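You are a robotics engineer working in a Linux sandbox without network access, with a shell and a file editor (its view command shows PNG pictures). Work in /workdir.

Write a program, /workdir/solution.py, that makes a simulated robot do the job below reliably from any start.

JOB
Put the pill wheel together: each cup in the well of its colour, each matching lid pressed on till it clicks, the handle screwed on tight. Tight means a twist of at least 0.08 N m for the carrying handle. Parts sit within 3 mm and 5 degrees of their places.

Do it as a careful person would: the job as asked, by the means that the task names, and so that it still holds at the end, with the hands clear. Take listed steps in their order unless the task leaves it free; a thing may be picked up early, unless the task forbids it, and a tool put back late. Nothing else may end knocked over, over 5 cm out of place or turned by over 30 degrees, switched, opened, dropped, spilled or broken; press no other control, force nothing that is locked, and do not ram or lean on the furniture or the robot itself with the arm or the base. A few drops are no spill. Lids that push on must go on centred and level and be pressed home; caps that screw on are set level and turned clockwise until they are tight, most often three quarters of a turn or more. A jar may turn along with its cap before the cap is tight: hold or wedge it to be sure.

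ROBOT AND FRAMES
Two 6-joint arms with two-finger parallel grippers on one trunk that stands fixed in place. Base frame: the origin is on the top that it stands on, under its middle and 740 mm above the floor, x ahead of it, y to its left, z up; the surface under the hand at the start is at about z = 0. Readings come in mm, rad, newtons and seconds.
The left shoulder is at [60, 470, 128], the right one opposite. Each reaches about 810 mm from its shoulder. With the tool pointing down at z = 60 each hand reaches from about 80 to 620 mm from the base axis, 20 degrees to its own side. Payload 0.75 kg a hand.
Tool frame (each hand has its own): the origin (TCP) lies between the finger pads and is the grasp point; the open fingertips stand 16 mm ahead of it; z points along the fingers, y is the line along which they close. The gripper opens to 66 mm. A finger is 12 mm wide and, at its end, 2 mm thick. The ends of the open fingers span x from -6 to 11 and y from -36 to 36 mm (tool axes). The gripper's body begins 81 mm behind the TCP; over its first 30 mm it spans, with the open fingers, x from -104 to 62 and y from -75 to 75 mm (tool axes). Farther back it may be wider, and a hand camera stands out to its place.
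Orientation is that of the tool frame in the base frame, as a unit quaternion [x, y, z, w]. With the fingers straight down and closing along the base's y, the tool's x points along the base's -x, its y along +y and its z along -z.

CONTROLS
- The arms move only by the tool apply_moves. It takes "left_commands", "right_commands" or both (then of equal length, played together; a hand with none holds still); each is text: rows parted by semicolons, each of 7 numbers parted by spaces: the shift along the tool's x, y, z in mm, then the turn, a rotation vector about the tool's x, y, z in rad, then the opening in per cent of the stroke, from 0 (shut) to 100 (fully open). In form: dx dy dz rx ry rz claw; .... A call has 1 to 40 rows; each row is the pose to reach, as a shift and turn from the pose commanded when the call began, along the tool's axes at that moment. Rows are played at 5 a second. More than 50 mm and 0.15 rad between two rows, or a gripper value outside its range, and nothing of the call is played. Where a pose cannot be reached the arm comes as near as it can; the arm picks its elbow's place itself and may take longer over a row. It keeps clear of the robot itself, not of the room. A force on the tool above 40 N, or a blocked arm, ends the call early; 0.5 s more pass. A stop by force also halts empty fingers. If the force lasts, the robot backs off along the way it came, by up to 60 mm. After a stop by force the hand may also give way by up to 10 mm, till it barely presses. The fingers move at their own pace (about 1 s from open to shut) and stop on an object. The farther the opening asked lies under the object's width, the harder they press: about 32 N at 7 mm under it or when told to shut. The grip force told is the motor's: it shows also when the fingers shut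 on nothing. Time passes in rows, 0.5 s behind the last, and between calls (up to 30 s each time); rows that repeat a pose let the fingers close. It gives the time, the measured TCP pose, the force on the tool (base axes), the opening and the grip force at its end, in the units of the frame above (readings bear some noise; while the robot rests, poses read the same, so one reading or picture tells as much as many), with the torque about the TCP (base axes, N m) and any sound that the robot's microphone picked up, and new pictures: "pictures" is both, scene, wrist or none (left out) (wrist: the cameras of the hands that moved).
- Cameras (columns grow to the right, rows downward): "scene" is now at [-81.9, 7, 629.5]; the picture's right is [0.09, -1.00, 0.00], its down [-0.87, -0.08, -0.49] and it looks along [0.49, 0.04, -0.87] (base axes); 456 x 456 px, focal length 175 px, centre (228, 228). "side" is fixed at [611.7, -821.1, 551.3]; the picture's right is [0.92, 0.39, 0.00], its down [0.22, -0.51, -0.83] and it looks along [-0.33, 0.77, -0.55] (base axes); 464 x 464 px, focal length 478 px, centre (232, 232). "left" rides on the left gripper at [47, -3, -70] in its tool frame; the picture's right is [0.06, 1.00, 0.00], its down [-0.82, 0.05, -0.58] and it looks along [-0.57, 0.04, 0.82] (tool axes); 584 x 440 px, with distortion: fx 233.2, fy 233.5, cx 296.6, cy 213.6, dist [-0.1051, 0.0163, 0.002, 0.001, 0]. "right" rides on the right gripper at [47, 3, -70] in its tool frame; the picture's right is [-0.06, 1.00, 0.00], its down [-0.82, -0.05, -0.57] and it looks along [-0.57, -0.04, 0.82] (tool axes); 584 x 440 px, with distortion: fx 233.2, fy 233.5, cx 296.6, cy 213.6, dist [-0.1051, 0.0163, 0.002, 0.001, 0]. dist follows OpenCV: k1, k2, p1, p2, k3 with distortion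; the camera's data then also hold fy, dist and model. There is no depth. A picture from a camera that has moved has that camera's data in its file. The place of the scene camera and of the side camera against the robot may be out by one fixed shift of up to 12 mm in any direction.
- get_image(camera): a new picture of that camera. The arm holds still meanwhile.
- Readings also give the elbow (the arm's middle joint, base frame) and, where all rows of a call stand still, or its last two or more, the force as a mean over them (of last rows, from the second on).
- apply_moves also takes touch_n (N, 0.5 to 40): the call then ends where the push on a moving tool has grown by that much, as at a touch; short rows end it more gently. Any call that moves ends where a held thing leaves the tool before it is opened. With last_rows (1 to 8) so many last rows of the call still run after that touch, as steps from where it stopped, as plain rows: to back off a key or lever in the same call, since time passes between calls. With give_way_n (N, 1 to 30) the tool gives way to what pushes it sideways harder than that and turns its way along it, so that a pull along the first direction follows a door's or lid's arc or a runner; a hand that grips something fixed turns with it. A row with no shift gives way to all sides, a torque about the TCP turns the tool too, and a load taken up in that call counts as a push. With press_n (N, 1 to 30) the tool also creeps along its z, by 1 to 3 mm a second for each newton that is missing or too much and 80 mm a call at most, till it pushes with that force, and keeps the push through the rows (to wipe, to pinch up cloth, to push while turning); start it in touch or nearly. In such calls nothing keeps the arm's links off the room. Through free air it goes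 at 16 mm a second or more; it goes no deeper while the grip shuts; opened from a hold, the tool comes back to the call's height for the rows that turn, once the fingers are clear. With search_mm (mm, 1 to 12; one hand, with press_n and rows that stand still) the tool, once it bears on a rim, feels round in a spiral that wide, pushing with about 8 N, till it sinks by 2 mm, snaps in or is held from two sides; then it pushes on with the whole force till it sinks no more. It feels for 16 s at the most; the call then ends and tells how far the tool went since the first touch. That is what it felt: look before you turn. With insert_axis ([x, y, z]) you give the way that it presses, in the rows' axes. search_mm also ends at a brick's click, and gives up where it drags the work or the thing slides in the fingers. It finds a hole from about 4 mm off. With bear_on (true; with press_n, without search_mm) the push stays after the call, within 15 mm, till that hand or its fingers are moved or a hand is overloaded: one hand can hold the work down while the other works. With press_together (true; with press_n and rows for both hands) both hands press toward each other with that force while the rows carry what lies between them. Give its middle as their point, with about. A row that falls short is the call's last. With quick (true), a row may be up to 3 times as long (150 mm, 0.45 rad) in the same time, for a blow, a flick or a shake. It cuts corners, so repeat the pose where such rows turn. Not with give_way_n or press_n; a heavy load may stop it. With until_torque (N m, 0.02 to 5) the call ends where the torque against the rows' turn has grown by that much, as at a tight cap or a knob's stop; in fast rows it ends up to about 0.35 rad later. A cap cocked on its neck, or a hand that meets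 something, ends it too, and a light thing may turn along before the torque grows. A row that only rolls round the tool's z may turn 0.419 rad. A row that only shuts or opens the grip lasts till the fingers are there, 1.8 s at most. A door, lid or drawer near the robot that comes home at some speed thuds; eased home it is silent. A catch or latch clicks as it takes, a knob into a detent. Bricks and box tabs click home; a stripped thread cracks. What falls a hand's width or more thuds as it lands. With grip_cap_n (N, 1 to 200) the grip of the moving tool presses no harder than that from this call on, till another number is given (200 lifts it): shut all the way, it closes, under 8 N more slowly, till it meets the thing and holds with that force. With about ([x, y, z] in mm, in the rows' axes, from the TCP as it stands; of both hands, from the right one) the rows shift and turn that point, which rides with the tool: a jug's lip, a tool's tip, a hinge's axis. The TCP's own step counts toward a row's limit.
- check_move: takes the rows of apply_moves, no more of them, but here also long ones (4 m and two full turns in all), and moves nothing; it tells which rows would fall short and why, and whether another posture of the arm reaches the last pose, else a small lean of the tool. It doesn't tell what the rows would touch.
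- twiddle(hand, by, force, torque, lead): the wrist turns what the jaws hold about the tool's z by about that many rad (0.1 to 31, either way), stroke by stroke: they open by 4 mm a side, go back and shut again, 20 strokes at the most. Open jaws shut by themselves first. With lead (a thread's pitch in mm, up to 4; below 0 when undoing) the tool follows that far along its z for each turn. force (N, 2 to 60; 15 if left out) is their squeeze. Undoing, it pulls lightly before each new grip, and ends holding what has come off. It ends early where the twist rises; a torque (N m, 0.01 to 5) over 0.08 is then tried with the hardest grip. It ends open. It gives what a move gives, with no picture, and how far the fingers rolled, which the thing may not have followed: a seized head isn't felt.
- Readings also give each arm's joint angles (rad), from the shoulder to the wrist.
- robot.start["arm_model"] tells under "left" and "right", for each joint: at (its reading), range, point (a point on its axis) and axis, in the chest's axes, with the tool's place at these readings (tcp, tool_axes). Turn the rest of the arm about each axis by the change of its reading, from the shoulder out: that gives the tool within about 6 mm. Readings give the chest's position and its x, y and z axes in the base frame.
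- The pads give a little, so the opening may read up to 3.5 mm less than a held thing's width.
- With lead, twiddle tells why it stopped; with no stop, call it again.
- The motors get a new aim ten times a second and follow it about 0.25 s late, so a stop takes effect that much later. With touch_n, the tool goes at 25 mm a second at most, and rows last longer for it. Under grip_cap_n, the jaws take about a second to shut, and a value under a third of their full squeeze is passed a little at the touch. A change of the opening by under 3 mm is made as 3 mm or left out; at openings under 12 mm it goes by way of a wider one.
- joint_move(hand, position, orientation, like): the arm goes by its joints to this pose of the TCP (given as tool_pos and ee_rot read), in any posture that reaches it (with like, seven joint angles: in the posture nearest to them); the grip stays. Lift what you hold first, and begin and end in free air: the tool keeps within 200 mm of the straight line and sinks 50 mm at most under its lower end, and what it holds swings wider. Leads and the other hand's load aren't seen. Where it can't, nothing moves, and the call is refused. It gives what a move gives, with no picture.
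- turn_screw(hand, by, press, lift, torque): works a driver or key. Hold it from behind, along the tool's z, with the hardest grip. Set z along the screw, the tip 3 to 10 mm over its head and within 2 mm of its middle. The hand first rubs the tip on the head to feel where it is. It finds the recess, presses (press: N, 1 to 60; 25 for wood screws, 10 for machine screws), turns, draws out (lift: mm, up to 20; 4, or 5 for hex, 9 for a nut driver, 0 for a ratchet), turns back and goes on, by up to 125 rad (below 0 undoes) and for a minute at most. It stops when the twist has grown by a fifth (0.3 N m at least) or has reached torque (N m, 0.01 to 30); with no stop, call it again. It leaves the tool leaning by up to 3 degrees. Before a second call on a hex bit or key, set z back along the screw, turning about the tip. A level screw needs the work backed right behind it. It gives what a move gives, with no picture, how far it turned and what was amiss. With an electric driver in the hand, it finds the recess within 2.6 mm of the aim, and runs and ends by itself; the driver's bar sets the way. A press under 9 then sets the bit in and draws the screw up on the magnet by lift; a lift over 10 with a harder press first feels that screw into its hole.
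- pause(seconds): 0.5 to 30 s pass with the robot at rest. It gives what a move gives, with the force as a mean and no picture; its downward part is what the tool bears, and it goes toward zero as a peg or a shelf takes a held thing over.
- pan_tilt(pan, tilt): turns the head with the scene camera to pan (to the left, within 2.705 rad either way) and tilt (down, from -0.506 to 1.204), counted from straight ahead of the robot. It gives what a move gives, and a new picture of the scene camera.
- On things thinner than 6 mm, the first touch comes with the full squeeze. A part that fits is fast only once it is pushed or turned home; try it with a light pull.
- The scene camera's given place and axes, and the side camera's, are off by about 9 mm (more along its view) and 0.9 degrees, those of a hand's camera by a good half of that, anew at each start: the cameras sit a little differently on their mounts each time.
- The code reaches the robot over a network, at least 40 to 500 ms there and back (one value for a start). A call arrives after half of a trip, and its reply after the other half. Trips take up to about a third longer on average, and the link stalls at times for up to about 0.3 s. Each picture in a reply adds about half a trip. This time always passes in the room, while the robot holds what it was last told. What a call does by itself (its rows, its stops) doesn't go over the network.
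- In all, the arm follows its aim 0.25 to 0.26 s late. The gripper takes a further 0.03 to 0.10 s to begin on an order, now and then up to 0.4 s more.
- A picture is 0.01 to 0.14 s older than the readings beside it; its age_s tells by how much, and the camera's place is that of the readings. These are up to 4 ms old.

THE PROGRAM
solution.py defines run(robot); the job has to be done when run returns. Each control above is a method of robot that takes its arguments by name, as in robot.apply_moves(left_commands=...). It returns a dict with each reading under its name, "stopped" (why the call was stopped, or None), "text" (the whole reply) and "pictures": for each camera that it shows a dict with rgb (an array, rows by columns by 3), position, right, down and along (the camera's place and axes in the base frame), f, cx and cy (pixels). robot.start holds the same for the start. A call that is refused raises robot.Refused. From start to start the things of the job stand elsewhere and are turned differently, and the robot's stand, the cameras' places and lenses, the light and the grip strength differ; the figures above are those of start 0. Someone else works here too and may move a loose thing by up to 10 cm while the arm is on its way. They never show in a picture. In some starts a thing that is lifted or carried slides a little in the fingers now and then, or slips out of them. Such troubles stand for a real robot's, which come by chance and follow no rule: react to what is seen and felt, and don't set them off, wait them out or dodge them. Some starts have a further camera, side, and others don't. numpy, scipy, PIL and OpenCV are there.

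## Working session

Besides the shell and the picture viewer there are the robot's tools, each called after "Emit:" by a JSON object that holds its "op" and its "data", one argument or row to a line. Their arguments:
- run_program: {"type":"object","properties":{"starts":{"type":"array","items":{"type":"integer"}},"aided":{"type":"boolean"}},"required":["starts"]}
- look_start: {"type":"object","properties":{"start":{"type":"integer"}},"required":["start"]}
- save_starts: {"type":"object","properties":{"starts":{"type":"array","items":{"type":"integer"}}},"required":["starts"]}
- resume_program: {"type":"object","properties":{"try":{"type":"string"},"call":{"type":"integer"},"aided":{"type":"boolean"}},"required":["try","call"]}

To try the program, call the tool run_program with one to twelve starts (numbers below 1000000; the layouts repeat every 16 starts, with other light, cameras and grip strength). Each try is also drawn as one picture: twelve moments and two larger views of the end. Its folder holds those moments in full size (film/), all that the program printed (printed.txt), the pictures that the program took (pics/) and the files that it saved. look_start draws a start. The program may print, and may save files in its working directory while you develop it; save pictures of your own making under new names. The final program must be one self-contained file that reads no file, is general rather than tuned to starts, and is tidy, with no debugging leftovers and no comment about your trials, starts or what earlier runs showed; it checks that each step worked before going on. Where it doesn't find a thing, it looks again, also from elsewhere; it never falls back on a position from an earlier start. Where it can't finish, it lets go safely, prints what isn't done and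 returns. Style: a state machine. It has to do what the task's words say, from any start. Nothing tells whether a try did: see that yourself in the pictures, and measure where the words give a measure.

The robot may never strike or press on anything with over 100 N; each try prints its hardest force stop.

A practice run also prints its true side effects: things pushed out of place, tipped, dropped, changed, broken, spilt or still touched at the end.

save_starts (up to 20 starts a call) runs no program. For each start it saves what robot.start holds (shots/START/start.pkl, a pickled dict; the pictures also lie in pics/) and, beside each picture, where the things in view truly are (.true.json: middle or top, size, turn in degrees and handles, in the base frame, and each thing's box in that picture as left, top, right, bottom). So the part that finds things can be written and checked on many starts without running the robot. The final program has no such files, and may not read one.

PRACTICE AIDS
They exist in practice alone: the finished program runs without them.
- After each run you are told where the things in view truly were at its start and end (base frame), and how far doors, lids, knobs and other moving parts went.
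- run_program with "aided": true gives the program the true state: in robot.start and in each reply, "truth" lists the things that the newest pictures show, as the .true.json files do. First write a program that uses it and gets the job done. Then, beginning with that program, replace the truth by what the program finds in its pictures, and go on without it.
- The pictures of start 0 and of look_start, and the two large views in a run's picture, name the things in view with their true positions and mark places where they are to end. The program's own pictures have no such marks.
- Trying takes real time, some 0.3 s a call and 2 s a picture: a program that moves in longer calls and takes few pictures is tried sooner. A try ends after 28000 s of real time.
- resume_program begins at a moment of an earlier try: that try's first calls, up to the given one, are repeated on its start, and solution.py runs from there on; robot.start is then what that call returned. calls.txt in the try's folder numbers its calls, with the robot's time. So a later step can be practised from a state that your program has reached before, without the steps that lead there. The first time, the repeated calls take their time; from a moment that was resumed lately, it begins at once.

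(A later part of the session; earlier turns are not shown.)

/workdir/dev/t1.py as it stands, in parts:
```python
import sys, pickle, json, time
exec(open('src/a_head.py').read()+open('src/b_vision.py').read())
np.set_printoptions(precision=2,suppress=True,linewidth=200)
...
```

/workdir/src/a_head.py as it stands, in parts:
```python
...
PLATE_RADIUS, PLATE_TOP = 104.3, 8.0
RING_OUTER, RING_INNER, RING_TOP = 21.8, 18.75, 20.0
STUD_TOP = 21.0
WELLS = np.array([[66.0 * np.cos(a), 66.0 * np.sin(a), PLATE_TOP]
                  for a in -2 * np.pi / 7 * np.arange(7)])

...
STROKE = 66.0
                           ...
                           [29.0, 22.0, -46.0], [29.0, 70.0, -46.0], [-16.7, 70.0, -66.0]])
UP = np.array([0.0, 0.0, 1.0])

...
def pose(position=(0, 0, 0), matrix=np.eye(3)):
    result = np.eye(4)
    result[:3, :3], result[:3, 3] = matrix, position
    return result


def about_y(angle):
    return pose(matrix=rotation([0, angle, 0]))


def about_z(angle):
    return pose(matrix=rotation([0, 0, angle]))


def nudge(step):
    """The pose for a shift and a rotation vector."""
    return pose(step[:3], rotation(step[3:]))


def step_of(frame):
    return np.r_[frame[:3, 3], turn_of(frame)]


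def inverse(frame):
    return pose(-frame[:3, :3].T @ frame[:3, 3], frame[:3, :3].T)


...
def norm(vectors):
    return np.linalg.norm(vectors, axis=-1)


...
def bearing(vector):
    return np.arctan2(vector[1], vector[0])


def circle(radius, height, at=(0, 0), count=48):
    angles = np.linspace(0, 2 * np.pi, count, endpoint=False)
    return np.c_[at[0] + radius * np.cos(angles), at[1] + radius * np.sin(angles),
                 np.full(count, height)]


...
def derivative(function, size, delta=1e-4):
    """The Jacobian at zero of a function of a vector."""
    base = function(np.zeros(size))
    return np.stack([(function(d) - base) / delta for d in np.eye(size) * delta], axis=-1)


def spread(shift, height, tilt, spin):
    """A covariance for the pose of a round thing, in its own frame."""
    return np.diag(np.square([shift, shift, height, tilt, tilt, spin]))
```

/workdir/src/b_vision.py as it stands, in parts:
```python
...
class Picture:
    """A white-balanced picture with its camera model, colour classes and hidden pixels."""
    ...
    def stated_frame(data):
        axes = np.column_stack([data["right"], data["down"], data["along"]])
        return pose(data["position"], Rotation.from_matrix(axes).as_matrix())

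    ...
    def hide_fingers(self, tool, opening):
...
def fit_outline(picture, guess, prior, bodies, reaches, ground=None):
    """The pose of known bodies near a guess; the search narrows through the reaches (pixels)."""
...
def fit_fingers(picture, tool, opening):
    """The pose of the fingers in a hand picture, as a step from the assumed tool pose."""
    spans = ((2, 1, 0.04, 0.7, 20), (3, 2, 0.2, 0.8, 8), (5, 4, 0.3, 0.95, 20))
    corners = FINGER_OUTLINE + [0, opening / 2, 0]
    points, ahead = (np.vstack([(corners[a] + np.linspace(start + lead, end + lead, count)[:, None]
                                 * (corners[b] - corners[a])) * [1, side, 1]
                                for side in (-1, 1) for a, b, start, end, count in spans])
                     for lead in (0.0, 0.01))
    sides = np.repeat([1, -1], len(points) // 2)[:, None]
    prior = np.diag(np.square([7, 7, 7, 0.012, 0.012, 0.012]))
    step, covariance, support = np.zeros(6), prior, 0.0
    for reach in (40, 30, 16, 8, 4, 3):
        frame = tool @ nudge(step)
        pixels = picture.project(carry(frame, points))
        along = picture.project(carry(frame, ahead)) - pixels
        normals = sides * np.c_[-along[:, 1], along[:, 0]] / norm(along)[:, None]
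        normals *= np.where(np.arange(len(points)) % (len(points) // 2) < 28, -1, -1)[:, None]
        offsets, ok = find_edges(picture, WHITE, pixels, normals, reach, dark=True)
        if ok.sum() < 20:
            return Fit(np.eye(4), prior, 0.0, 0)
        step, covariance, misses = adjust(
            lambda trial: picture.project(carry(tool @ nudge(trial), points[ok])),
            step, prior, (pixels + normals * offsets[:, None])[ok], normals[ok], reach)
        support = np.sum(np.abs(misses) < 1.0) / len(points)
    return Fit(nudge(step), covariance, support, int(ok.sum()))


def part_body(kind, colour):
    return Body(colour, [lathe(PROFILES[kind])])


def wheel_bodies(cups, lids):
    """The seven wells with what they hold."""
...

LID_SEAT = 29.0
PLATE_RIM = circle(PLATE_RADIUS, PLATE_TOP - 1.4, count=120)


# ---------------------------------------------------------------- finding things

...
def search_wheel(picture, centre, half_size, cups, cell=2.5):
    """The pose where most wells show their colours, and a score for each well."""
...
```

View /workdir/dev/a.png

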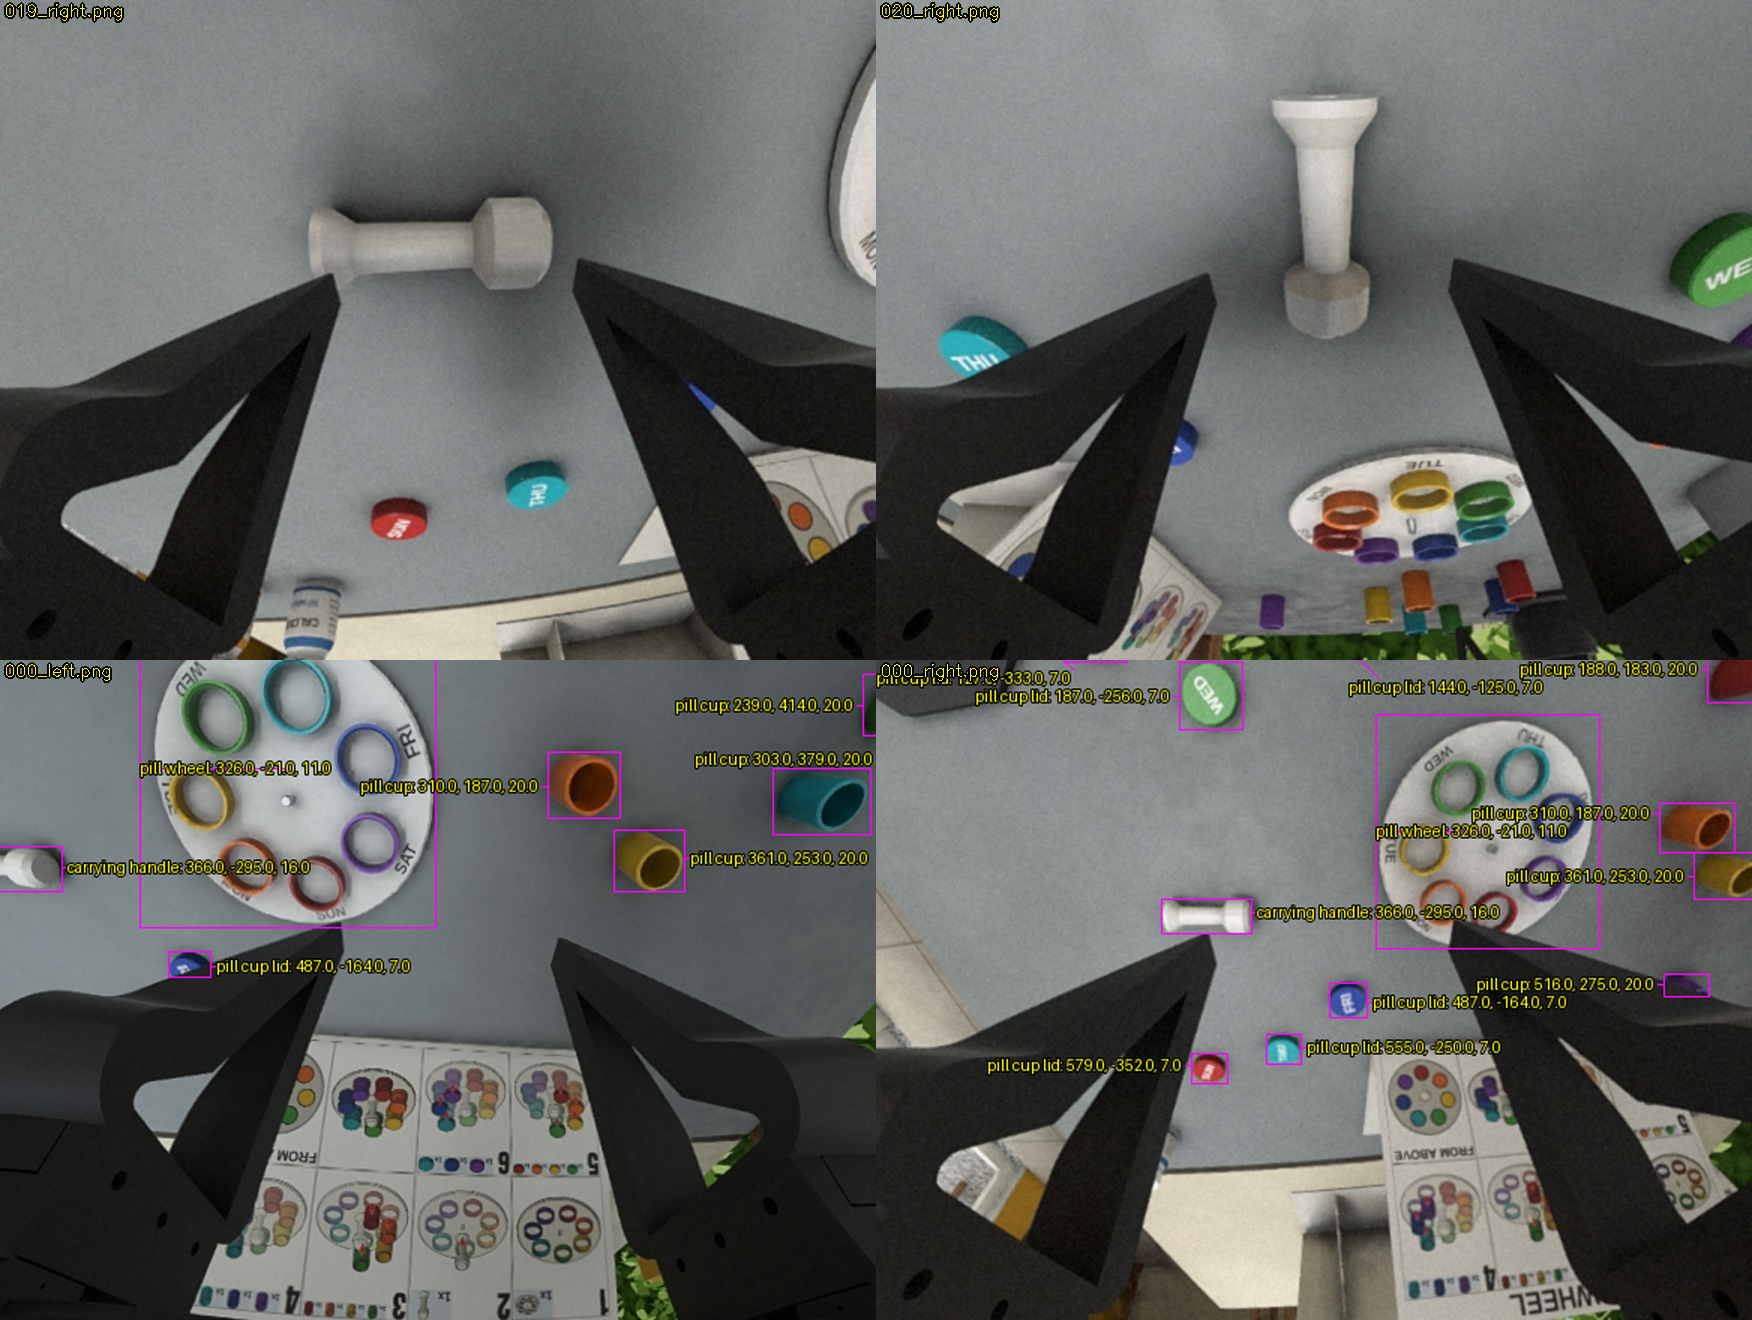

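```bash
cd /workdir && df -h . | tail -1 && cat > dev/c1.py <<'E'
import pickle, numpy as np, json, cv2
np.set_printoptions(precision=3,suppress=True,linewidth=200)
for i in range(0,16,3):
    s=pickle.load(open(f'shots/{i}/start.pkl','rb'))
    for h in ('left','right'):
        m=s['arm_model'][h]
        print(i,h,np.array(m['point'])[:2].ravel(),s['chest position'],np.array(s[h+'_tool_pos']))
print(s['arm_model']['left'])
print({k:v for k,v in s['pictures']['left'].items() if k!='rgb'})
L=pickle.load(open('runs/005_start0/log.pkl','rb'))
print(L[3][1]['text'])
print({k:v for k,v in L[3][1].items() if k not in('pictures','text')})
im=cv2.imread('runs/005_start0/pics/003_left.png')[...,::-1]
print([ (t,np.abs(im.astype(int)-r['pictures']['left']['rgb']).max()) for t,r in L[:6] if r.get('pictures') and 'left' in r['pictures']])
print(open('runs/005_start0/calls.txt').read()[:600])
md=[]
for i in range(16):
    th=json.load(open(f'shots/{i}/pics/000_scene.true.json'))['things']
    P=np.array([t['centre'][:2] for t in th[1:]]); D=np.linalg.norm(P[:,None]-P,axis=2)+np.eye(len(P))*999
    h=[t for t in th if 'handle' in t['name']]
    print(i,len(th),D.min().round(),np.linalg.norm(P-th[0]['centre'][:2],axis=1).min().round(),th[0]['centre'],[(t['centre'],t['yaw']) for t in h])
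E
python3 dev/c1.py
```

```text
/dev/vda        252G  1.8G   80G   3% /
0 left [ 60. 470. -48.  60. 470.   0.] [-0.0, 0.0, 128.0] [341.2  95.5 211.1]
0 right [  60. -470.  -48.   60. -470.    0.] [-0.0, 0.0, 128.0] [ 300.2 -189.   266. ]
3 left [ 60. 470. -48.  60. 470.   0.] [-0.1, -0.0, 128.0] [285.6  54.  266.5]
3 right [  60. -470.  -48.   60. -470.    0.] [-0.1, -0.0, 128.0] [ 339.6 -244.4  253.5]
6 left [ 60. 470. -48.  60. 470.   0.] [-0.1, -0.0, 128.1] [380.9 173.9 210.5]
6 right [  60. -470.  -48.   60. -470.    0.] [-0.1, -0.0, 128.1] [ 338.1 -106.4  209.9]
9 left [ 60. 470. -48.  60. 470.   0.] [0.0, 0.1, 128.1] [290.2 -11.5 207.9]
9 right [  60. -470.  -48.   60. -470.    0.] [0.0, 0.1, 128.1] [ 300.3 -292.2  337.2]
12 left [ 60. 470. -48.  60. 470.   0.] [-0.1, -0.0, 127.9] [344.8  80.8 209.2]
12 right [  60. -470.  -48.   60. -470.    0.] [-0.1, -0.0, 127.9] [ 364.3 -205.2  210.1]
15 left [ 60. 470. -48.  60. 470.   0.] [-0.0, 0.1, 128.0] [353.4  24.5 206.7]
15 right [  60. -470.  -48.   60. -470.    0.] [-0.0, 0.1, 128.0] [ 325.8 -306.3  259.7]
{'at': [0.98838, 0.87808, 0.0, 0.2344, 0.0, 2.05181, 0.98716], 'range': [[-3.05433, 3.05433], [-1.81514, 1.22173], [0.0, 0.0], [0.03491, 3.10669], [-3.05433, 3.05433], [-1.8326, 2.19911], [-3.05433, 3.05433]], 'point': [[60.0, 470.0, -48.0], [60.0, 470.0, 0.0], [60.0, 470.0, 0.0], [207.9, 245.4, 145.8], [306.5, 95.6, 234.3], [355.8, 20.7, 278.5], [354.5, 22.7, 173.8]], 'axis': [[0.0, 0.0, -1.0], [0.8352, 0.55, 0.0], [0.0, 0.0, 0.0], [0.8352, 0.55, 0.0], [-0.4932, 0.749, -0.4425], [0.8352, 0.55, 0.0], [0.0124, -0.0189, 0.9997]], 'slides': [False, False, False, False, False, False, False], 'tcp': [353.4, 24.5, 78.8], 'tool_axes': [[-0.9999, 0.0005, 0.0116], [0.0007, 0.9998, 0.0189], [-0.0116, 0.0189, -0.9998]]}
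{'position': array([308.2,  20.9, 277.6]), 'right': array([-0.06 ,  0.998,  0.02 ]), 'down': array([0.824, 0.038, 0.565]), 'along': array([ 0.563,  0.05 , -0.825]), 'f': 233.2, 'cx': 296.6, 'cy': 213.6, 'fy': 233.5, 'dist': array([-0.105,  0.016,  0.002,  0.001,  0.   ]), 'model': 'radial', 'age_s': 0.117}
t: 4.2
left_tool_pos: [300.0, -3.1, 113.8]
left_ee_rot: [0.521, 0.854, 0.004, -0.007]
left_contact_force: [-1.0, 3.2, 0.0]
left_mean force: [-2.05, 4.33, -0.65]
left_torque: [-0.04, 0.02, 0.0]
left_gripper_width: 66.1
left_gripper_force: 0.1
left_joint angles: [1.101, 0.675, 0.0, 0.934, 0.0, 1.55, 0.005]
left_elbow: [165.9, 261.0, 325.0]
right_tool_pos: [356.7, -440.0, 248.4]
right_ee_rot: [-0.049, 0.997, 0.003, 0.056]
right_contact_force: [4.0, 0.3, 1.5]
right_mean force: [3.55, 1.06, 2.2]
right_torque: [-0.01, 0.11, -0.03]
right_gripper_width: 66.1
right_gripper_force: 0.1
right_joint angles: [0.101, -0.274, 0.0, 1.798, 0.0, 1.506, 0.002]
right_elbow: [36.0, -471.9, 433.0]
left joints allow a turn about the tool's z of: [2.967, -2.967]
chest position: [-0.0, 0.0, 128.0]
chest axes: [[1.0, 0.0, 0.0], [0.0, 1.0, 0.0], [0.0, 0.0, 1.0]]
head pan, tilt: [0.089, 1.054]
{'stopped': None, 't': 4.2, 'left_tool_pos': [300.0, -3.1, 113.8], 'left_ee_rot': [0.521, 0.854, 0.004, -0.007], 'left_contact_force': [-1.0, 3.2, 0.0], 'left_mean force': [-2.05, 4.33, -0.65], 'left_torque': [-0.04, 0.02, 0.0], 'left_gripper_width': 66.1, 'left_gripper_force': 0.1, 'left_joint angles': [1.101, 0.675, 0.0, 0.934, 0.0, 1.55, 0.005], 'left_elbow': [165.9, 261.0, 325.0], 'right_tool_pos': [356.7, -440.0, 248.4], 'right_ee_rot': [-0.049, 0.997, 0.003, 0.056], 'right_contact_force': [4.0, 0.3, 1.5], 'right_mean force': [3.55, 1.06, 2.2], 'right_torque': [-0.01, 0.11, -0.03], 'right_gripper_width':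 66.1, 'right_gripper_force': 0.1, 'right_joint angles': [0.101, -0.274, 0.0, 1.798, 0.0, 1.506, 0.002], 'right_elbow': [36.0, -471.9, 433.0], "left joints allow a turn about the tool's z of": [2.967, -2.967], 'chest position': [-0.0, 0.0, 128.0], 'chest axes': [[1.0, 0.0, 0.0], [0.0, 1.0, 0.0], [0.0, 0.0, 1.0]], 'head pan, tilt': [0.089, 1.054], 'cmd': ('left', array([300.,  -5., 120.]), array([ 0.524,  0.852, -0.   ,  0.   ]))}
[('start', np.int64(204)), ('claw', np.int64(0)), ('claw', np.int64(209)), ('claw', np.int64(210))]
1 1.7 s joint_move
2 3.1 s joint_move
3 4.2 s apply_moves
4 5.4 s apply_moves
5 6.7 s apply_moves
6 7.9 s apply_moves
7 9.2 s apply_moves
8 10.4 s apply_moves
9 12.7 s apply_moves
10 13.6 s apply_moves
11 14.4 s apply_moves
12 15.2 s apply_moves
13 16.1 s apply_moves
14 17.1 s apply_moves
15 18.1 s apply_moves
16 19.1 s apply_moves
17 20.6 s apply_moves
18 21.5 s joint_move
19 25.5 s apply_moves
20 26.5 s apply_moves
21 30.1 s apply_moves
22 33.8 s apply_moves
23 37.4 s apply_moves
24 41.1 s apply_moves
25 42.1 s apply_moves
26 43.5 s apply_moves

0 16 73.0 209.0 [326.0, -21.0, 11.0] [([366.0, -295.0, 16.0], -96.0)]
1 16 89.0 200.0 [205.0, -24.0, 11.0] [([303.0, -266.0, 16.0], -160.0)]
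2 16 80.0 201.0 [249.0, 101.0, 11.0] [([226.0, -147.0, 16.0], 123.0)]
3 16 75.0 210.0 [265.0, -43.0, 11.0] [([379.0, -260.0, 16.0], -7.0)]
4 16 81.0 164.0 [257.0, -35.0, 11.0] [([430.0, -239.0, 16.0], 165.0)]
5 16 68.0 185.0 [254.0, 91.0, 11.0] [([68.0, -234.0, 16.0], -66.0)]
6 16 74.0 168.0 [266.0, 94.0, 11.0] [([456.0, -173.0, 16.0], 94.0)]
7 16 69.0 172.0 [238.0, 64.0, 11.0] [([487.0, -247.0, 16.0], -131.0)]
8 16 70.0 161.0 [410.0, 39.0, 11.0] [([82.0, -109.0, 16.0], 131.0)]
9 16 78.0 159.0 [262.0, -33.0, 11.0] [([227.0, -222.0, 16.0], -176.0)]
10 16 82.0 165.0 [249.0, -30.0, 11.0] [([365.0, -291.0, 16.0], -128.0)]
11 16 90.0 188.0 [228.0, -22.0, 11.0] [([446.0, -106.0, 16.0], -27.0)]
12 16 86.0 183.0 [310.0, 7.0, 11.0] [([353.0, -176.0, 16.0], 114.0)]
13 16 69.0 155.0 [289.0, -109.0, 11.0] [([473.0, -132.0, 16.0], 118.0)]
14 16 63.0 157.0 [320.0, 0.0, 11.0] [([403.0, -207.0, 16.0], -151.0)]
15 16 84.0 154.0 [270.0, 0.0, 11.0] [([213.0, -440.0, 16.0], 29.0)]
```

```bash
cd /workdir && python3 - <<'E'
import re
p='src/b_vision.py'; s=open(p).read()
s=s.replace("""        normals = sides * np.c_[-along[:, 1], along[:, 0]] / norm(along)[:, None]
        normals *= np.where(np.arange(len(points)) % (len(points) // 2) < 28, -1, -1)[:, None]
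""","""        normals = sides * np.c_[along[:, 1], -along[:, 0]] / norm(along)[:, None]
""")
s=s.replace("""LID_SEAT = 29.0
PLATE_RIM = circle(PLATE_RADIUS, PLATE_TOP - 1.4, count=120)


""","")
s=s.replace("def part_body(kind, colour):","PLATE_RIM = circle(PLATE_RADIUS, PLATE_TOP - 1.4, count=120)\n\n\ndef part_body(kind, colour):")
open(p,'w').write(s)
p='src/a_head.py'; s=open(p).read()
s=s.replace("STUD_TOP = 21.0\n","STUD_TOP = 21.0\nLID_SEAT = 29.0\n")
s=s.replace("""UP = np.array""","""
# The arms: waist, shoulder, elbow, forearm twist, wrist pitch, wrist roll.
UPPER_ARM, FOREARM, HAND, ELBOW_CRANK = 305.88, 300.03, 199.7, 0.196
REAL_JOINTS = [0, 1, 3, 4, 5, 6]
STIFFNESS = np.array([43.0, 265.0, 227.0, 10.0, 37.0, 10.0])  # N m per rad
PARKED = np.array([0.0, -0.3, 1.8, 0.0, 1.5, 0.0])
UP = np.array""")
open(p,'w').write(s)
E
cat > src/c_arm.py <<'E'

# ---------------------------------------------------------------- arms

def forward(joints):
    """The tool's pose from the shoulder."""
    waist, shoulder, elbow, twist, pitch, roll = joints
    return (about_z(waist) @ about_y(shoulder + ELBOW_CRANK) @ pose(UP * UPPER_ARM)
            @ about_y(elbow - ELBOW_CRANK) @ pose(UP * FOREARM)
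            @ about_z(twist) @ about_y(pitch) @ pose(UP * HAND) @ about_z(roll))


def joints_for(tool):
    """The joint angles for a tool pose given from the shoulder; the elbow stays up."""
    wrist = tool[:3, 3] - HAND * tool[:3, 2]
    cosine = (wrist @ wrist - UPPER_ARM ** 2 - FOREARM ** 2) / (2 * UPPER_ARM * FOREARM)
    bend = np.arccos(np.clip(cosine, -1, 1))
    lean = np.arctan2(norm(wrist[:2]), wrist[2]) - np.arctan2(FOREARM * np.sin(bend),
                                                              UPPER_ARM + FOREARM * np.cos(bend))
    rest = (about_z(bearing(wrist)) @ about_y(lean + bend))[:3, :3].T @ tool[:3, :3]
    return np.array([bearing(wrist), lean - ELBOW_CRANK, bend + ELBOW_CRANK, bearing(rest[:, 2]),
                     np.arccos(np.clip(rest[2, 2], -1, 1)), np.arctan2(rest[2, 1], -rest[2, 0])])


class Interrupted(Exception):
    """A move ended early: by force, because a held thing was lost, or for lack of reach."""


class Arm:
    """One arm, moved by joint angles so that the play of each joint can be allowed for."""

    def __init__(self, robot, name):
        self.robot, self.name = robot, name
        start = robot.start
        self.shoulder = pose(np.add(start["arm_model"][name]["point"][1], start["chest position"]))
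        side = -1 if name == "left" else 1
        self.mirror = np.array([side, 1, 1, side, 1, side])
        self.errors = np.zeros(12)
        self.learned_lag = np.zeros((2, 6))
        self.wanted_opening = STROKE
        self.read(start)
        self.aim, self.aim_known = self.joints.copy(), False
        self.mount = inverse(self.stated(self.joints)) @ Picture.stated_frame(start["pictures"][name])

    def stated(self, joints):
        return self.shoulder @ forward(joints)

    def tool(self, errors=None):
        """Where the fingers truly are."""
        return self.stated(self.joints + (self.errors if errors is None else errors)[:6])

    def camera(self, errors=None):
        errors = self.errors if errors is None else errors
        return self.tool(errors) @ nudge(errors[6:]) @ self.mount

    def solve(self, tool):
        """The joint readings at which the fingers truly have this pose."""
        return joints_for(inverse(self.shoulder) @ tool) - self.errors[:6]

    def read(self, reply):
        """Takes in a reply; the finely read tool pose sharpens the coarsely read joints."""
        value = lambda key: np.array(reply[f"{self.name}_{key}"], float)
        joints = value("joint angles")[REAL_JOINTS] * self.mirror
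        tool = inverse(pose(value("tool_pos"), Rotation.from_quat(value("ee_rot")).as_matrix()))
        misfit = lambda d: np.r_[step_of(tool @ self.stated(joints + d)) / ([0.1] * 3 + [1e-3] * 3), d / 6e-4]
        self.joints = joints - np.linalg.lstsq(derivative(misfit, 6), misfit(np.zeros(6)), rcond=None)[0]
        self.opening, self.grip = float(value("gripper_width")), float(value("gripper_force"))
        self.force, self.reply = value("contact_force"), reply

    def lag(self, joints, rising):
        """How far each joint comes to rest from its command, by the way that it moved."""
        load = (norm(forward(joints)[:2, 3]) - 300) / 240
        usual = np.array([[3, 22 + 29 * load, 6 + 11 * load, 4, 5, 4],
                          [-3, -10 + 14 * load, -9 + 9 * load, -4, -7, -4]]) / 1000 + self.learned_lag
        return np.where(rising, usual[1], usual[0])

    def jump(self, joints):
        """Goes to these joint angles by an absolute command, which also makes the command known."""
        tool = self.stated(joints)
        reply = self.robot.joint_move(hand=self.name, position=tool[:3, 3].tolist(),
                                      orientation=Rotation.from_matrix(tool[:3, :3]).as_quat().tolist(),
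                                      like=np.insert(joints * self.mirror, 2, 0.0).tolist())
        self.read(reply)
        self.aim, self.aim_known = joints.copy(), not reply["stopped"]

    def play(self, commands, look=False, **options):
        """Sends joint commands as rows. Returns why the robot stopped, if it did."""
        for first in range(0, len(commands), 40):
            rows = commands[first:first + 40]
            origin, claw = inverse(self.stated(self.aim)), 100 * self.wanted_opening / STROKE
            text = ";".join(" ".join(f"{value:.5f}" for value in [*step_of(origin @ self.stated(row)), claw])
                            for row in rows)
            pictures = "wrist" if look and first + 40 >= len(commands) else "none"
            reply = self.robot.apply_moves(**{f"{self.name}_commands": text}, pictures=pictures, **options)
            self.read(reply)
            self.aim = rows[-1]
            stopped = reply["stopped"] or ("out of reach" if "out of reach" in reply["text"] else None)
            if stopped:
                self.aim, self.aim_known = self.joints.copy(), False
                return stopped
        return None

    def rows(self, start, end, pace, eased=True):
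        """Joint commands from start to end, none more than pace (mm) from the one before."""
        count = 1
        while True:
            shares = np.linspace(0, 1, count + 1)
            shares = 1 - (1 - shares) ** 1.5 if eased else shares
            path = start + shares[:, None] * (end - start)
            frames = [self.stated(joints) for joints in path]
            steps = np.array([step_of(inverse(a) @ b) for a, b in zip(frames, frames[1:])])
            excess = max(norm(steps[:, :3]).max() / pace, norm(steps[:, 3:]).max() / 0.14)
            if excess <= 1:
                return list(path[1:])
            count = max(count + 1, int(count * excess))

    def go(self, *goals, pace=40.0, look=False, free=True):
        """Moves through goals given as joint readings. In free air it learns the joints' lag."""
        commands, at, aim = [], self.joints, self.aim
        for goal in goals:
            rising, still = goal > at, np.abs(goal - at) < 7e-4
            taut = np.where(still, aim, at - self.lag(at, rising))
            end = np.where(still, aim, goal - self.lag(goal, rising))
            commands += self.rows(aim, taut, 45.0, eased=False) + self.rows(taut, end, pace)
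            before, at, aim = at, goal, end
        stopped = self.play(commands + [aim], look)
        if stopped:
            raise Interrupted(stopped)
        if free:
            moved = np.where(rising, 1, -1) * (self.joints - before) > 1.5e-3
            surprise = (self.joints - self.aim - self.lag(self.joints, rising)) * moved
            self.learned_lag[rising.astype(int), np.arange(6)] += surprise

    def reach(self, tool, **options):
        self.go(self.solve(tool), **options)

    def set_fingers(self, opening, squeeze=200, look=False):
        self.wanted_opening = float(np.clip(opening, 0, STROKE))
        self.play([self.aim] * 4, look, grip_cap_n=squeeze)

    def push(self, newtons):
        """The change of the joint commands that presses straight down with this force."""
        sinking = derivative(lambda d: -forward(self.joints + d)[2, 3], 6) / 1000
        return newtons * sinking / STIFFNESS

    def picture(self):
        """The hand camera's picture of the present moment."""
        pictures = self.reply.get("pictures") or {}
        if self.name not in pictures:
            pictures = self.robot.get_image(camera=self.name)["pictures"]
        picture = Picture(pictures[self.name], self.camera())
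        picture.hide_fingers(self.tool(), self.opening)
        return picture


def hand_attitude(heading, lean):
    """Fingers down, the camera behind as seen along heading, the fingertips leaning ahead."""
    return about_z(heading) @ about_y(np.pi - lean)


class Tracker:
    """A Kalman filter over the errors of both arms and the place of the wheel."""

    WHEEL = np.s_[24:27]
    LOCAL = spread(0.4, 0.4, 0.004, 0.004)

    def __init__(self, arms):
        self.state = np.zeros(27)
        joints, mount = [0.03, 0.012, 0.012, 0.04, 0.035, 0.02], [7, 7, 7, 0.012, 0.012, 0.012]
        self.covariance = np.diag(np.square((joints + mount) * 2 + [1, 1, 0.01]))
        self.slots = {arm: np.s_[12 * index:12 * index + 12] for index, arm in enumerate(arms)}
        for arm, slot in self.slots.items():
            arm.errors = self.state[slot]

    def wheel(self, state=None):
        x, y, yaw = (self.state if state is None else state)[self.WHEEL]
        return pose([x, y, 0]) @ about_z(yaw)

    def place_wheel(self, frame):
        self.state[self.WHEEL] = *frame[:2, 3], bearing(frame[:, 0])
        self.loosen_wheel(30, 0.2)

    def loosen_wheel(self, shift, turn):
        self.covariance[self.WHEEL, self.WHEEL] += np.diag(np.square([shift, shift, turn]))

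    def update(self, slope, prior, step, covariance):
        """Takes over what a fit made of a prediction with this slope and prior."""
        gain = self.covariance @ slope.T @ np.linalg.inv(prior)
        self.state += gain @ step
        self.covariance += gain @ (covariance - prior) @ gain.T

    def see_fingers(self, arm):
        """Finds how the camera sits on the hand."""
        picture = arm.picture()
        picture.hidden[:] = 0
        fit = fit_fingers(picture, arm.tool(), arm.opening)
        if fit.support > 0.6:
            mount = np.arange(27)[self.slots[arm]][6:]
            self.state[mount] = step_of(inverse(fit.frame) @ nudge(self.state[mount]))
            self.covariance[np.ix_(mount, mount)] = 4 * fit.covariance + spread(0.3, 0.3, 0.002, 0.002)
        return fit.support > 0.6

    def prediction(self, arm):
        """How the wheel would seem displaced by each error, and the covariance of that."""
        back = inverse(self.wheel()) @ arm.camera()

        def displacement(change):
            state = self.state + change
            return step_of(back @ inverse(arm.camera(state[self.slots[arm]])) @ self.wheel(state))

        slope = derivative(displacement, 27)
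        return slope, slope @ self.covariance @ slope.T + self.LOCAL

    def see_wheel(self, arm, picture, bodies, reaches=(12, 6, 3, 2)):
        """Fits the wheel near its expected place. Returns the fit, or None where it isn't there."""
        for loose in (False, True):
            picture.frame = arm.camera()
            slope, prior = self.prediction(arm)
            fit = fit_outline(picture, self.wheel(), prior, bodies, reaches, PLATE_RIM)
            if fit.support < 0.5 or fit.count < 60:
                return None
            step = step_of(inverse(self.wheel()) @ fit.frame)
            if loose or step @ np.linalg.solve(prior, step) < 25:
                break
            self.loosen_wheel(10, 0.1)
        unmodelled = 0.03 * norm(step[:3]) + 3 * norm(step[3:])
        self.update(slope, prior, step, fit.covariance + unmodelled ** 2 * spread(1, 1, 0.005, 0.005))
        seen = inverse(picture.frame) @ fit.frame
        picture.frame = arm.camera()
        return fit._replace(frame=picture.frame @ seen)

    def recentre(self, arm, frame):
        """Starts the next fit from a rough sighting of the wheel."""
        level = [0, 1, 5]
        step = step_of(inverse(self.wheel()) @ frame)[level]
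        slope, prior = self.prediction(arm)
        if step @ np.linalg.solve((prior + spread(6, 0, 0, 0.05))[np.ix_(level, level)], step) > 12:
            self.place_wheel(frame)
        else:
            prior = prior[np.ix_(level, level)]
            self.update(slope[level], prior, step, prior)
E
cat > dev/logger.py <<'E'


# ---- development only
import pickle as _pickle, traceback as _traceback
class _Logged:
    def __init__(self, robot):
        self._robot, self.start, self.Refused, self.log = robot, robot.start, robot.Refused, []
        self.log.append(("start", {}, robot.start))
    def __getattr__(self, name):
        method = getattr(self._robot, name)
        def call(**kw):
            try:
                reply = method(**kw)
            except self._robot.Refused as e:
                self.log.append((name, kw, {"refused": str(e)})); raise
            slim = dict(reply)
            if reply.get("pictures"):
                slim["pictures"] = {k: {**v, "rgb": cv2.imencode(".png", v["rgb"])[1]} for k, v in reply["pictures"].items()}
            self.log.append((name, kw, slim))
            return reply
        return call
_run = run
def run(robot):
    logged = _Logged(robot)
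    try:
        _run(logged)
    except Exception:
        print(_traceback.format_exc())
    finally:
        _pickle.dump(logged.log, open("log.pkl", "wb"))
E
cat > dev/replay.py <<'E'
import pickle, cv2, numpy as np
class End(BaseException): pass
class Refused(Exception): pass
def load(run):
    L=pickle.load(open(f'/workdir/runs/{run}/log.pkl','rb'))
    return L
def full(r):
    r=dict(r)
    if r.get('pictures'):
        r['pictures']={k:({**v,'rgb':cv2.imdecode(v['rgb'],1)} if v['rgb'].ndim<3 else v) for k,v in r['pictures'].items()}
    return r
class Replay:
    Refused=Refused
    def __init__(s,run,stop=None):
        s.L=load(run); s.start=s.L[0][2]; s.i=0; s.stop=stop
    def __getattr__(s,name):
        def call(**kw):
            s.i+=1
            if s.i>=len(s.L) or (s.stop and s.i>s.stop): raise End('end')
            n,k,r=s.L[s.i]
            if n!=name: raise End(f'diverged at {s.i}: {name} vs {n}')
            if 'refused' in r: raise Refused(r['refused'])
            return full(r)
        return call
E
cat > dev/t2.py <<'E'
import sys, pickle, json, time
exec(open('src/a_head.py').read()+open('src/b_vision.py').read()+open('src/c_arm.py').read())
np.set_printoptions(precision=2,suppress=True,linewidth=200)
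sys.path.insert(0,'dev'); from mont import mont
class R: pass
for run in ('004_start2','004_start15'):
    L=pickle.load(open(f'runs/{run}/log.pkl','rb'))
    r=R(); r.start=L[0][1]
    arms=[Arm(r,'left'),Arm(r,'right')]; T=Tracker(arms)
    for a in arms: print(T.see_fingers(a),a.errors[6:]*[1,1,1,1e3,1e3,1e3], np.abs(step_of(inverse(a.stated(a.joints))@a.stated(joints_for(forward(a.joints))))).max())
    W,sc=search_wheel(Picture(r.start['pictures']['scene']),(290,0),260,set()); T.place_wheel(W)
    B=wheel_bodies((),())
    for tag,rep in L[1:]:
        for a in arms:
            if a.name in (rep.get('pictures') or {}) and a.name+'_tool_pos' in rep:
                a.read(rep); t=time.time(); p=a.picture(); W0=T.wheel(); C0=a.camera()
                f=T.see_wheel(a,p,B); re=''
                if f is None:
                    W,sc=search_wheel(p,T.wheel()[:2,3],110,set()); T.recentre(a,W); re='re %.1f'%sc.sum()
                    f=T.see_wheel(a,p,B,(20,12,6,3,2))
                if f is None: print(a.name,'FAIL',re); continue
                inn=step_of(inverse(inverse(C0)@W0)@inverse(p.frame)@f.frame)*[1,1,1,1e3,1e3,1e3]
                print(a.name,'sup %.2f n %d'%(f.support,f.count),'innov',inn,'res',step_of(inverse(T.wheel())@f.frame)*[1,1,1,1e3,1e3,1e3],re,'%.1fs'%(time.time()-t))
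    print(T.state[:6]*1e3,T.state[6:12]*[1,1,1,1e3,1e3,1e3]); print(T.state[12:18]*1e3,T.state[18:24]*[1,1,1,1e3,1e3,1e3],T.state[24:])
E
python3 dev/t2.py
```

```text
True [ 3.95 -1.33 -5.62 -4.07 -1.76  8.09] 5.684341886080802e-14
True [10.07  0.33 -7.77  4.14  5.85  7.77] 5.684341886080802e-14
left sup 0.95 n 355 innov [ -9.23  -7.64   9.43   9.96 -51.19  38.77] res [ 0.29  0.04  1.04  0.91 -0.03 -0.71]  0.1s
left sup 0.84 n 473 innov [ 1.45 -1.57 -0.25  4.11 -3.36 -6.34] res [ 0.02 -0.09  0.13  0.56 -1.96 -0.99]  0.2s
left sup 0.86 n 668 innov [ 0.18 -1.49  0.38 -6.03  2.19 -3.89] res [ 0.09 -0.09  0.16 -1.83  1.87 -2.41]  0.2s
left sup 0.95 n 468 innov [-1.53  1.32  1.73  3.56 -5.67 -1.92] res [-0.18  0.24  0.1   0.61 -1.67 -0.2 ]  0.1s
left sup 0.89 n 419 innov [-0.34 -0.18  0.43  0.86 -2.37  0.19] res [-0.14 -0.16  0.17  0.72 -2.27 -0.03]  0.1s
left sup 0.87 n 537 innov [-0.91 -0.7  -0.69 -3.99  0.64  0.11] res [-0.49 -0.36 -0.37 -2.31 -0.07 -0.85]  0.1s
left sup 0.92 n 532 innov [-0.69  1.54  0.27  4.5   5.15 -0.11] res [-0.29  0.68 -0.09  2.4   5.01 -0.98]  0.1s
left sup 0.88 n 552 innov [-0.68  0.97  0.45 -2.11  2.16 -0.51] res [-0.34  0.5   0.31 -3.07  1.57 -0.46]  0.2s
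left sup 0.88 n 580 innov [-0.83 -0.31 -0.14 -4.4  -0.64 -0.51] res [-0.53 -0.17 -0.1  -3.37 -1.26 -0.72]  0.1s
left sup 0.91 n 469 innov [ 1.18 -0.46 -0.15 -3.32 -0.18 -2.93] res [ 0.74 -0.31 -0.11 -2.67  0.49 -2.67]  0.1s
left sup 0.90 n 541 innov [-0.99  0.75  0.08 -1.47  2.51 -3.51] res [-0.66  0.53  0.02 -2.02  1.57 -3.14]  0.1s
left sup 0.91 n 586 innov [-0.91 -1.3   0.37 -3.31  0.28  0.65] res [-0.66 -0.67  0.35 -1.7  -0.45  0.15]  0.1s
left sup 0.85 n 551 innov [ 1.    0.28  0.1  -3.67  0.18  0.97] res [ 0.57  0.19  0.03 -2.98  1.06  1.44]  0.2s
left sup 0.90 n 518 innov [ 0.34 -0.23 -0.23  0.17 -2.06  0.1 ] res [ 0.27 -0.17 -0.19  0.17 -1.95  0.08]  0.1s
left sup 0.88 n 457 innov [ 0.13  0.71 -0.26  4.43 -0.72  1.2 ] res [ 0.1   0.41 -0.19  3.08 -0.65  1.16]  0.1s
left sup 0.88 n 491 innov [ 0.38 -0.36  0.04 -4.02  0.73 -1.73] res [ 0.25 -0.25  0.06 -3.18  0.94 -1.48]  0.1s
left sup 0.87 n 592 innov [ 0.16  0.25 -0.1   4.72 -1.78  0.93] res [ 0.12  0.19 -0.03  3.99 -1.47  0.89]  0.1s
left sup 0.93 n 297 innov [ 0.42 -0.24  0.12 -0.53  3.59  1.82] res [ 0.23 -0.2   0.14 -0.77  2.87  1.51]  0.1s
left sup 0.88 n 597 innov [ 0.07  0.39  0.02 -1.96 -2.85  1.85] res [ 0.04  0.32  0.01 -1.77 -2.63  1.76]  0.1s
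left sup 0.87 n 547 innov [ 0.09 -0.15 -0.39 -4.84 -0.54 -2.23] res [ 0.04 -0.1  -0.3  -4.18 -0.37 -2.13]  0.1s
left sup 0.87 n 604 innov [ 0.33 -0.38  0.4  -2.98 -4.16  2.19] res [ 0.24 -0.28  0.35 -2.34 -3.69  2.01]  0.1s
left sup 0.87 n 585 innov [-0.23  0.31 -0.14  3.02  3.86  1.44] res [-0.19  0.26 -0.12  2.8   3.48  1.35]  0.1s
right sup 0.82 n 442 innov [ 14.52  12.2   -3.78  25.86  29.34 -44.4 ] res [-0.25 -0.04  0.41  1.27  2.2  -2.68]  0.1s
right sup 0.84 n 438 innov [ 0.59 -1.76  1.76 -1.55  4.97  0.77] res [ 0.03 -0.21  0.18  0.35  0.68 -0.15]  0.1s
right sup 0.86 n 601 innov [-0.75 -1.54 -0.66 -0.09  1.83 -5.97] res [ 0.01 -0.2  -0.06  1.25  0.65 -0.63]  0.2s
right sup 0.86 n 571 innov [-0.51  1.04 -0.55 -2.92  1.45 -0.  ] res [-0.08  0.24 -0.17 -1.39  1.11  1.44]  0.1s
right sup 0.89 n 453 innov [-2.93  0.35 -1.2  -2.    8.67 -9.12] res [-0.39  0.03 -0.01  4.52  2.34 -2.54]  0.1s
right sup 0.89 n 536 innov [ 0.7  -0.81  0.53  3.33  0.51 -1.88] res [ 0.37 -0.4   0.29  2.69  0.98 -1.72]  0.2s
right sup 0.84 n 365 innov [-0.35  0.34  0.1  -0.11  1.11 -0.59] res [-0.14  0.15  0.17 -0.19  0.79 -0.04]  0.1s
right sup 0.85 n 393 innov [-0.25 -0.1  -0.02  4.02  3.37 -2.05] res [-0.12 -0.03  0.09  3.07  2.73 -1.59]  0.1s
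right sup 0.81 n 233 innov [-0.34 -0.31  0.47  1.36  1.01 -0.01] res [-0.15 -0.11  0.24  1.8   0.83  0.21]  0.1s
right sup 0.89 n 389 innov [ 1.25  0.04 -0.65  3.53 -0.79  0.97] res [ 0.6  -0.05 -0.33  2.88  0.68  0.87]  0.1s
right sup 0.82 n 309 innov [-0.2  -0.31  0.64  0.96  3.    1.59] res [-0.11 -0.16  0.46  1.44  2.75  1.49]  0.1s
right sup 0.91 n 485 innov [ 0.17  0.22 -0.52  6.07  4.52 -0.52] res [ 0.11  0.08 -0.37  5.06  4.11 -0.43]  0.1s
right sup 0.83 n 282 innov [-0.29  0.06  0.18  2.19  1.53  0.05] res [-0.14  0.03  0.14  2.1   1.15  0.14]  0.1s
right sup 0.83 n 318 innov [-0.25  0.43 -0.23  2.43  3.36  1.65] res [-0.18  0.26 -0.13  2.07  3.16  1.64]  0.1s
right sup 0.82 n 350 innov [-0.16  0.32  0.47 -0.8   1.91  0.21] res [-0.13  0.27  0.4  -0.59  1.66  0.24]  0.1s
right sup 0.85 n 481 innov [-0.11  0.28 -0.35  2.68  3.84 -1.75] res [-0.09  0.17 -0.2   2.37  3.41 -1.35]  0.1s
right sup 0.88 n 682 innov [ 1.35 -0.52  0.43  1.14 -2.15  5.03] res [ 1.03 -0.36  0.39  0.92 -1.81  4.29]  0.2s
right sup 0.90 n 652 innov [ 0.2  -0.02  0.08  2.91  0.38  2.79] res [ 0.15 -0.01  0.08  2.71  0.4   2.6 ]  0.2s
right sup 0.83 n 307 innov [-0.25  0.29  0.    2.46  3.39  1.37] res [-0.2   0.23  0.04  2.21  3.14  1.39]  0.1s
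right sup 0.85 n 333 innov [ 0.11 -0.21  0.33  1.32  4.4   2.47] res [ 0.07 -0.15  0.25  1.55  4.2   2.25]  0.1s
right sup 0.86 n 385 innov [-0.95 -0.32  0.33  1.54  2.82  0.21] res [-0.68 -0.23  0.29  1.81  2.46  0.52]  0.1s
right sup 0.87 n 566 innov [ 0.76  0.21 -0.06  4.67 -1.3   0.18] res [ 0.6   0.17 -0.04  4.26 -0.89  0.08]  0.1s
[-21.27   3.68  -2.78  39.83 -40.77   9.94] [ 3.81 -0.93 -4.68 -2.23 -4.4  11.72]
[-25.22  -3.64   0.11  48.51   3.2  -24.97] [10.06  0.25 -6.44  1.06  5.4   4.64] [254.27 101.16   3.07]
True [ 4.02  0.21  5.46 -8.14 -3.59 -0.82] 5.684341886080802e-14
True [ 1.14 -6.88 10.71 -1.84  1.02  8.39] 1.1368683772161603e-13
left sup 0.95 n 428 innov [-11.13  23.25   1.78   3.92  14.62   4.81] res [-0.01 -0.    0.01 -0.33  0.14  0.03] re 5.1 0.4s
left sup 0.91 n 618 innov [ 2.51  2.37  3.18 11.95 -0.85 -6.87] res [ 0.1   0.05  0.04 -1.11 -0.31 -0.45]  0.2s
left sup 0.84 n 512 innov [-1.27 -0.11  0.21 -1.98  4.18 -1.91] res [-0.07 -0.   -0.01 -1.38  0.89 -1.83]  0.1s
left sup 0.93 n 371 innov [ 1.02 -0.73 -0.64 -0.65 -1.95 -1.14] res [ 0.16 -0.27 -0.06  0.89 -1.21 -0.58]  0.1s
left sup 0.94 n 467 innov [-0.38 -1.15 -0.52 -3.11  0.12 -1.63] res [-0.2  -0.52 -0.18 -1.52 -0.54 -2.  ]  0.1s
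left sup 0.90 n 516 innov [ 0.03 -0.13  0.15 -2.57 -1.48 -0.33] res [ 0.01 -0.05  0.11 -2.08 -1.17 -0.37]  0.1s
left sup 0.87 n 702 innov [ 0.56 -0.15  0.14 -3.61  0.37 -2.33] res [ 0.29  0.01  0.12 -2.47  0.24 -1.45]  0.2s
left sup 0.91 n 394 innov [ 0.59  0.48  0.51  1.58 -0.74 -0.73] res [ 0.32  0.13  0.27  0.71 -0.47 -0.46]  0.2s
left sup 0.94 n 507 innov [-0.7  -0.55  0.09 -1.64 -1.36  0.11] res [-0.48 -0.32  0.1  -1.52 -1.57 -0.18]  0.1s
left sup 0.95 n 526 innov [ 0.4   0.15 -0.18 -2.32 -3.58  0.59] res [ 0.26  0.1  -0.14 -1.84 -3.22  0.51]  0.1s
left sup 0.94 n 388 innov [ 0.51  0.51  0.43  1.69 -1.47  0.06] res [ 0.31  0.28  0.28  1.   -1.26  0.18]  0.1s
left sup 0.91 n 482 innov [ 1.04  0.22 -0.01 -1.57  0.35 -3.29] res [ 0.59  0.15 -0.03 -0.93  0.85 -2.42]  0.1s
left sup 0.80 n 471 innov [-0.37  0.07 -0.41 -0.96 -2.75 -0.53] res [-0.28  0.09 -0.3  -1.08 -2.49 -0.42]  0.1s
left sup 0.94 n 540 innov [-0.47  0.06 -0.34 -1.5  -1.43  0.27] res [-0.37  0.03 -0.29 -1.19 -1.16  0.24]  0.1s
left sup 0.95 n 726 innov [-0.06 -0.89 -0.25 -1.97 -5.24  2.26] res [-0.06 -0.71 -0.2  -2.   -4.76  2.05]  0.2s
left sup 0.88 n 538 innov [ 0.15  0.76 -0.06  0.61 -6.46 -0.5 ] res [ 0.09  0.59  0.02  0.16 -5.9  -0.33]  0.1s
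left sup 0.88 n 573 innov [ 0.35 -0.1  -0.29 -4.86 -1.53 -3.11] res [ 0.25 -0.04 -0.23 -4.2  -1.25 -2.77]  0.1s
left sup 0.92 n 445 innov [-0.51 -0.   -0.15 -2.35 -2.46 -0.59] res [-0.37  0.02 -0.11 -1.89 -2.31 -0.6 ]  0.2s
left sup 0.92 n 243 innov [ 1.12 -0.45 -0.49 -0.   -0.76 -1.83] res [ 0.7  -0.35 -0.25  0.99 -0.74 -1.55]  0.1s
left sup 0.89 n 599 innov [ 0.23  0.32  0.22 -0.48  0.4  -0.16] res [ 0.15  0.22  0.15 -0.53  0.56 -0.11]  0.2s
left sup 0.87 n 553 innov [ 0.97  0.26 -0.51  2.95 -9.55 -0.91] res [ 0.71  0.22 -0.31  2.25 -8.38 -0.61]  0.2s
left sup 0.90 n 570 innov [-0.01 -0.28 -0.15 -3.99 -6.09 -2.24] res [ 0.01 -0.22 -0.12 -3.63 -5.63 -2.11]  0.2s
right sup 0.88 n 658 innov [-12.78   6.4   -2.99  27.63 -21.86  -7.69] res [-0.03 -0.48  0.31  2.95 -0.66 -0.72]  0.2s
right sup 0.90 n 520 innov [-2.69 -0.08 -0.16  3.46  4.23 -1.59] res [-0.38 -0.13  0.08  2.24  3.81  1.64]  0.2s
right sup 0.84 n 720 innov [ 1.46  0.54 -0.67  0.25 -0.09  2.06] res [ 0.3   0.13 -0.12  0.59  0.01  1.31]  0.2s
right sup 0.85 n 348 innov [-1.16  0.05 -0.29  6.35  4.08 -0.32] res [-0.36 -0.04 -0.03  2.97  2.27  0.88]  0.2s
right sup 0.85 n 520 innov [-0.36  0.57  0.5   5.81  5.24  0.49] res [0.01 0.1  0.39 2.95 3.   0.82]  0.2s
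right sup 0.87 n 644 innov [-0.71  0.98  0.21  6.32  5.1   1.51] res [-0.27  0.16 -0.1   2.99  2.78  1.38]  0.2s
right sup 0.91 n 578 innov [-0.16 -0.21  0.12  3.67  5.68  1.11] res [-0.02 -0.14  0.09  3.38  4.47  1.13]  0.2s
right sup 0.92 n 582 innov [ 0.24 -0.79  0.28  3.27  3.48  2.52] res [ 0.17 -0.46  0.18  3.12  3.25  2.15]  0.1s
right sup 0.83 n 507 innov [-0.38 -0.01  0.39  2.28  2.22 -0.21] res [-0.17 -0.07  0.23  1.9   1.11 -0.05]  0.1s
right sup 0.96 n 415 innov [ 0.33  0.02 -0.36 -1.2   2.55  0.98] res [ 0.22  0.   -0.27 -0.85  2.54  0.76]  0.1s
right sup 0.92 n 418 innov [-0.41 -0.47 -0.04  1.16  4.61  1.66] res [-0.26 -0.35 -0.02  1.44  4.01  1.69]  0.1s
right sup 0.86 n 634 innov [ 1.08  0.95 -0.73  1.17 -0.15  1.71] res [ 0.64  0.67 -0.43  0.79  0.65  1.19]  0.1s
right sup 0.87 n 700 innov [-0.26  0.67 -0.17  2.39  5.22  4.68] res [-0.22  0.55 -0.17  2.27  4.7   4.47]  0.1s
right sup 0.92 n 537 innov [-0.21 -0.21 -0.04  2.45  3.69  2.27] res [-0.17 -0.17 -0.06  2.31  3.36  2.15]  0.1s
right sup 0.85 n 337 innov [ 0.36 -0.27 -0.    1.91  1.53  1.36] res [ 0.27 -0.2  -0.02  1.75  1.72  1.17]  0.1s
right sup 0.87 n 598 innov [-0.64  0.48  0.35  3.4   1.67 -0.63] res [-0.49  0.38  0.32  2.95  1.2  -0.4 ]  0.2s
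right sup 0.92 n 368 innov [ 0.15 -0.22  0.25  3.92  2.93  1.35] res [ 0.11 -0.14  0.16  3.62  3.    1.23]  0.1s
right sup 0.89 n 501 innov [ 0.16 -0.03  0.08  5.25  0.15 -0.69] res [ 0.14 -0.02  0.09  4.73  0.24 -0.68]  0.1s
right sup 0.90 n 528 innov [ 0.54  0.71 -0.3   0.47  2.52 -0.64] res [ 0.43  0.58 -0.22  0.53  2.65 -0.75]  0.1s
right sup 0.83 n 411 innov [ 0.17  0.46 -0.    2.08  2.27  2.08] res [0.13 0.36 0.04 1.96 2.07 1.99]  0.1s
right sup 0.84 n 339 innov [-0.45 -0.49  0.78  1.72  4.42  2.34] res [-0.36 -0.36  0.59  1.95  4.01  2.4 ]  0.1s
right sup 0.87 n 567 innov [ 0.39 -0.81  0.01  3.16  5.29 -3.67] res [ 0.28 -0.58 -0.04  3.23  4.88 -3.17]  0.1s
[14.82  1.43  6.76 -4.6  17.35  2.24] [ 3.81  0.1   6.24 -5.71 -4.53  0.15]
[ 12.65   0.56  -0.82  -3.47 -28.   -21.64] [ 1.07 -7.09 11.75 -6.53 -2.43  4.13] [270.42   2.65  -3.13]
```

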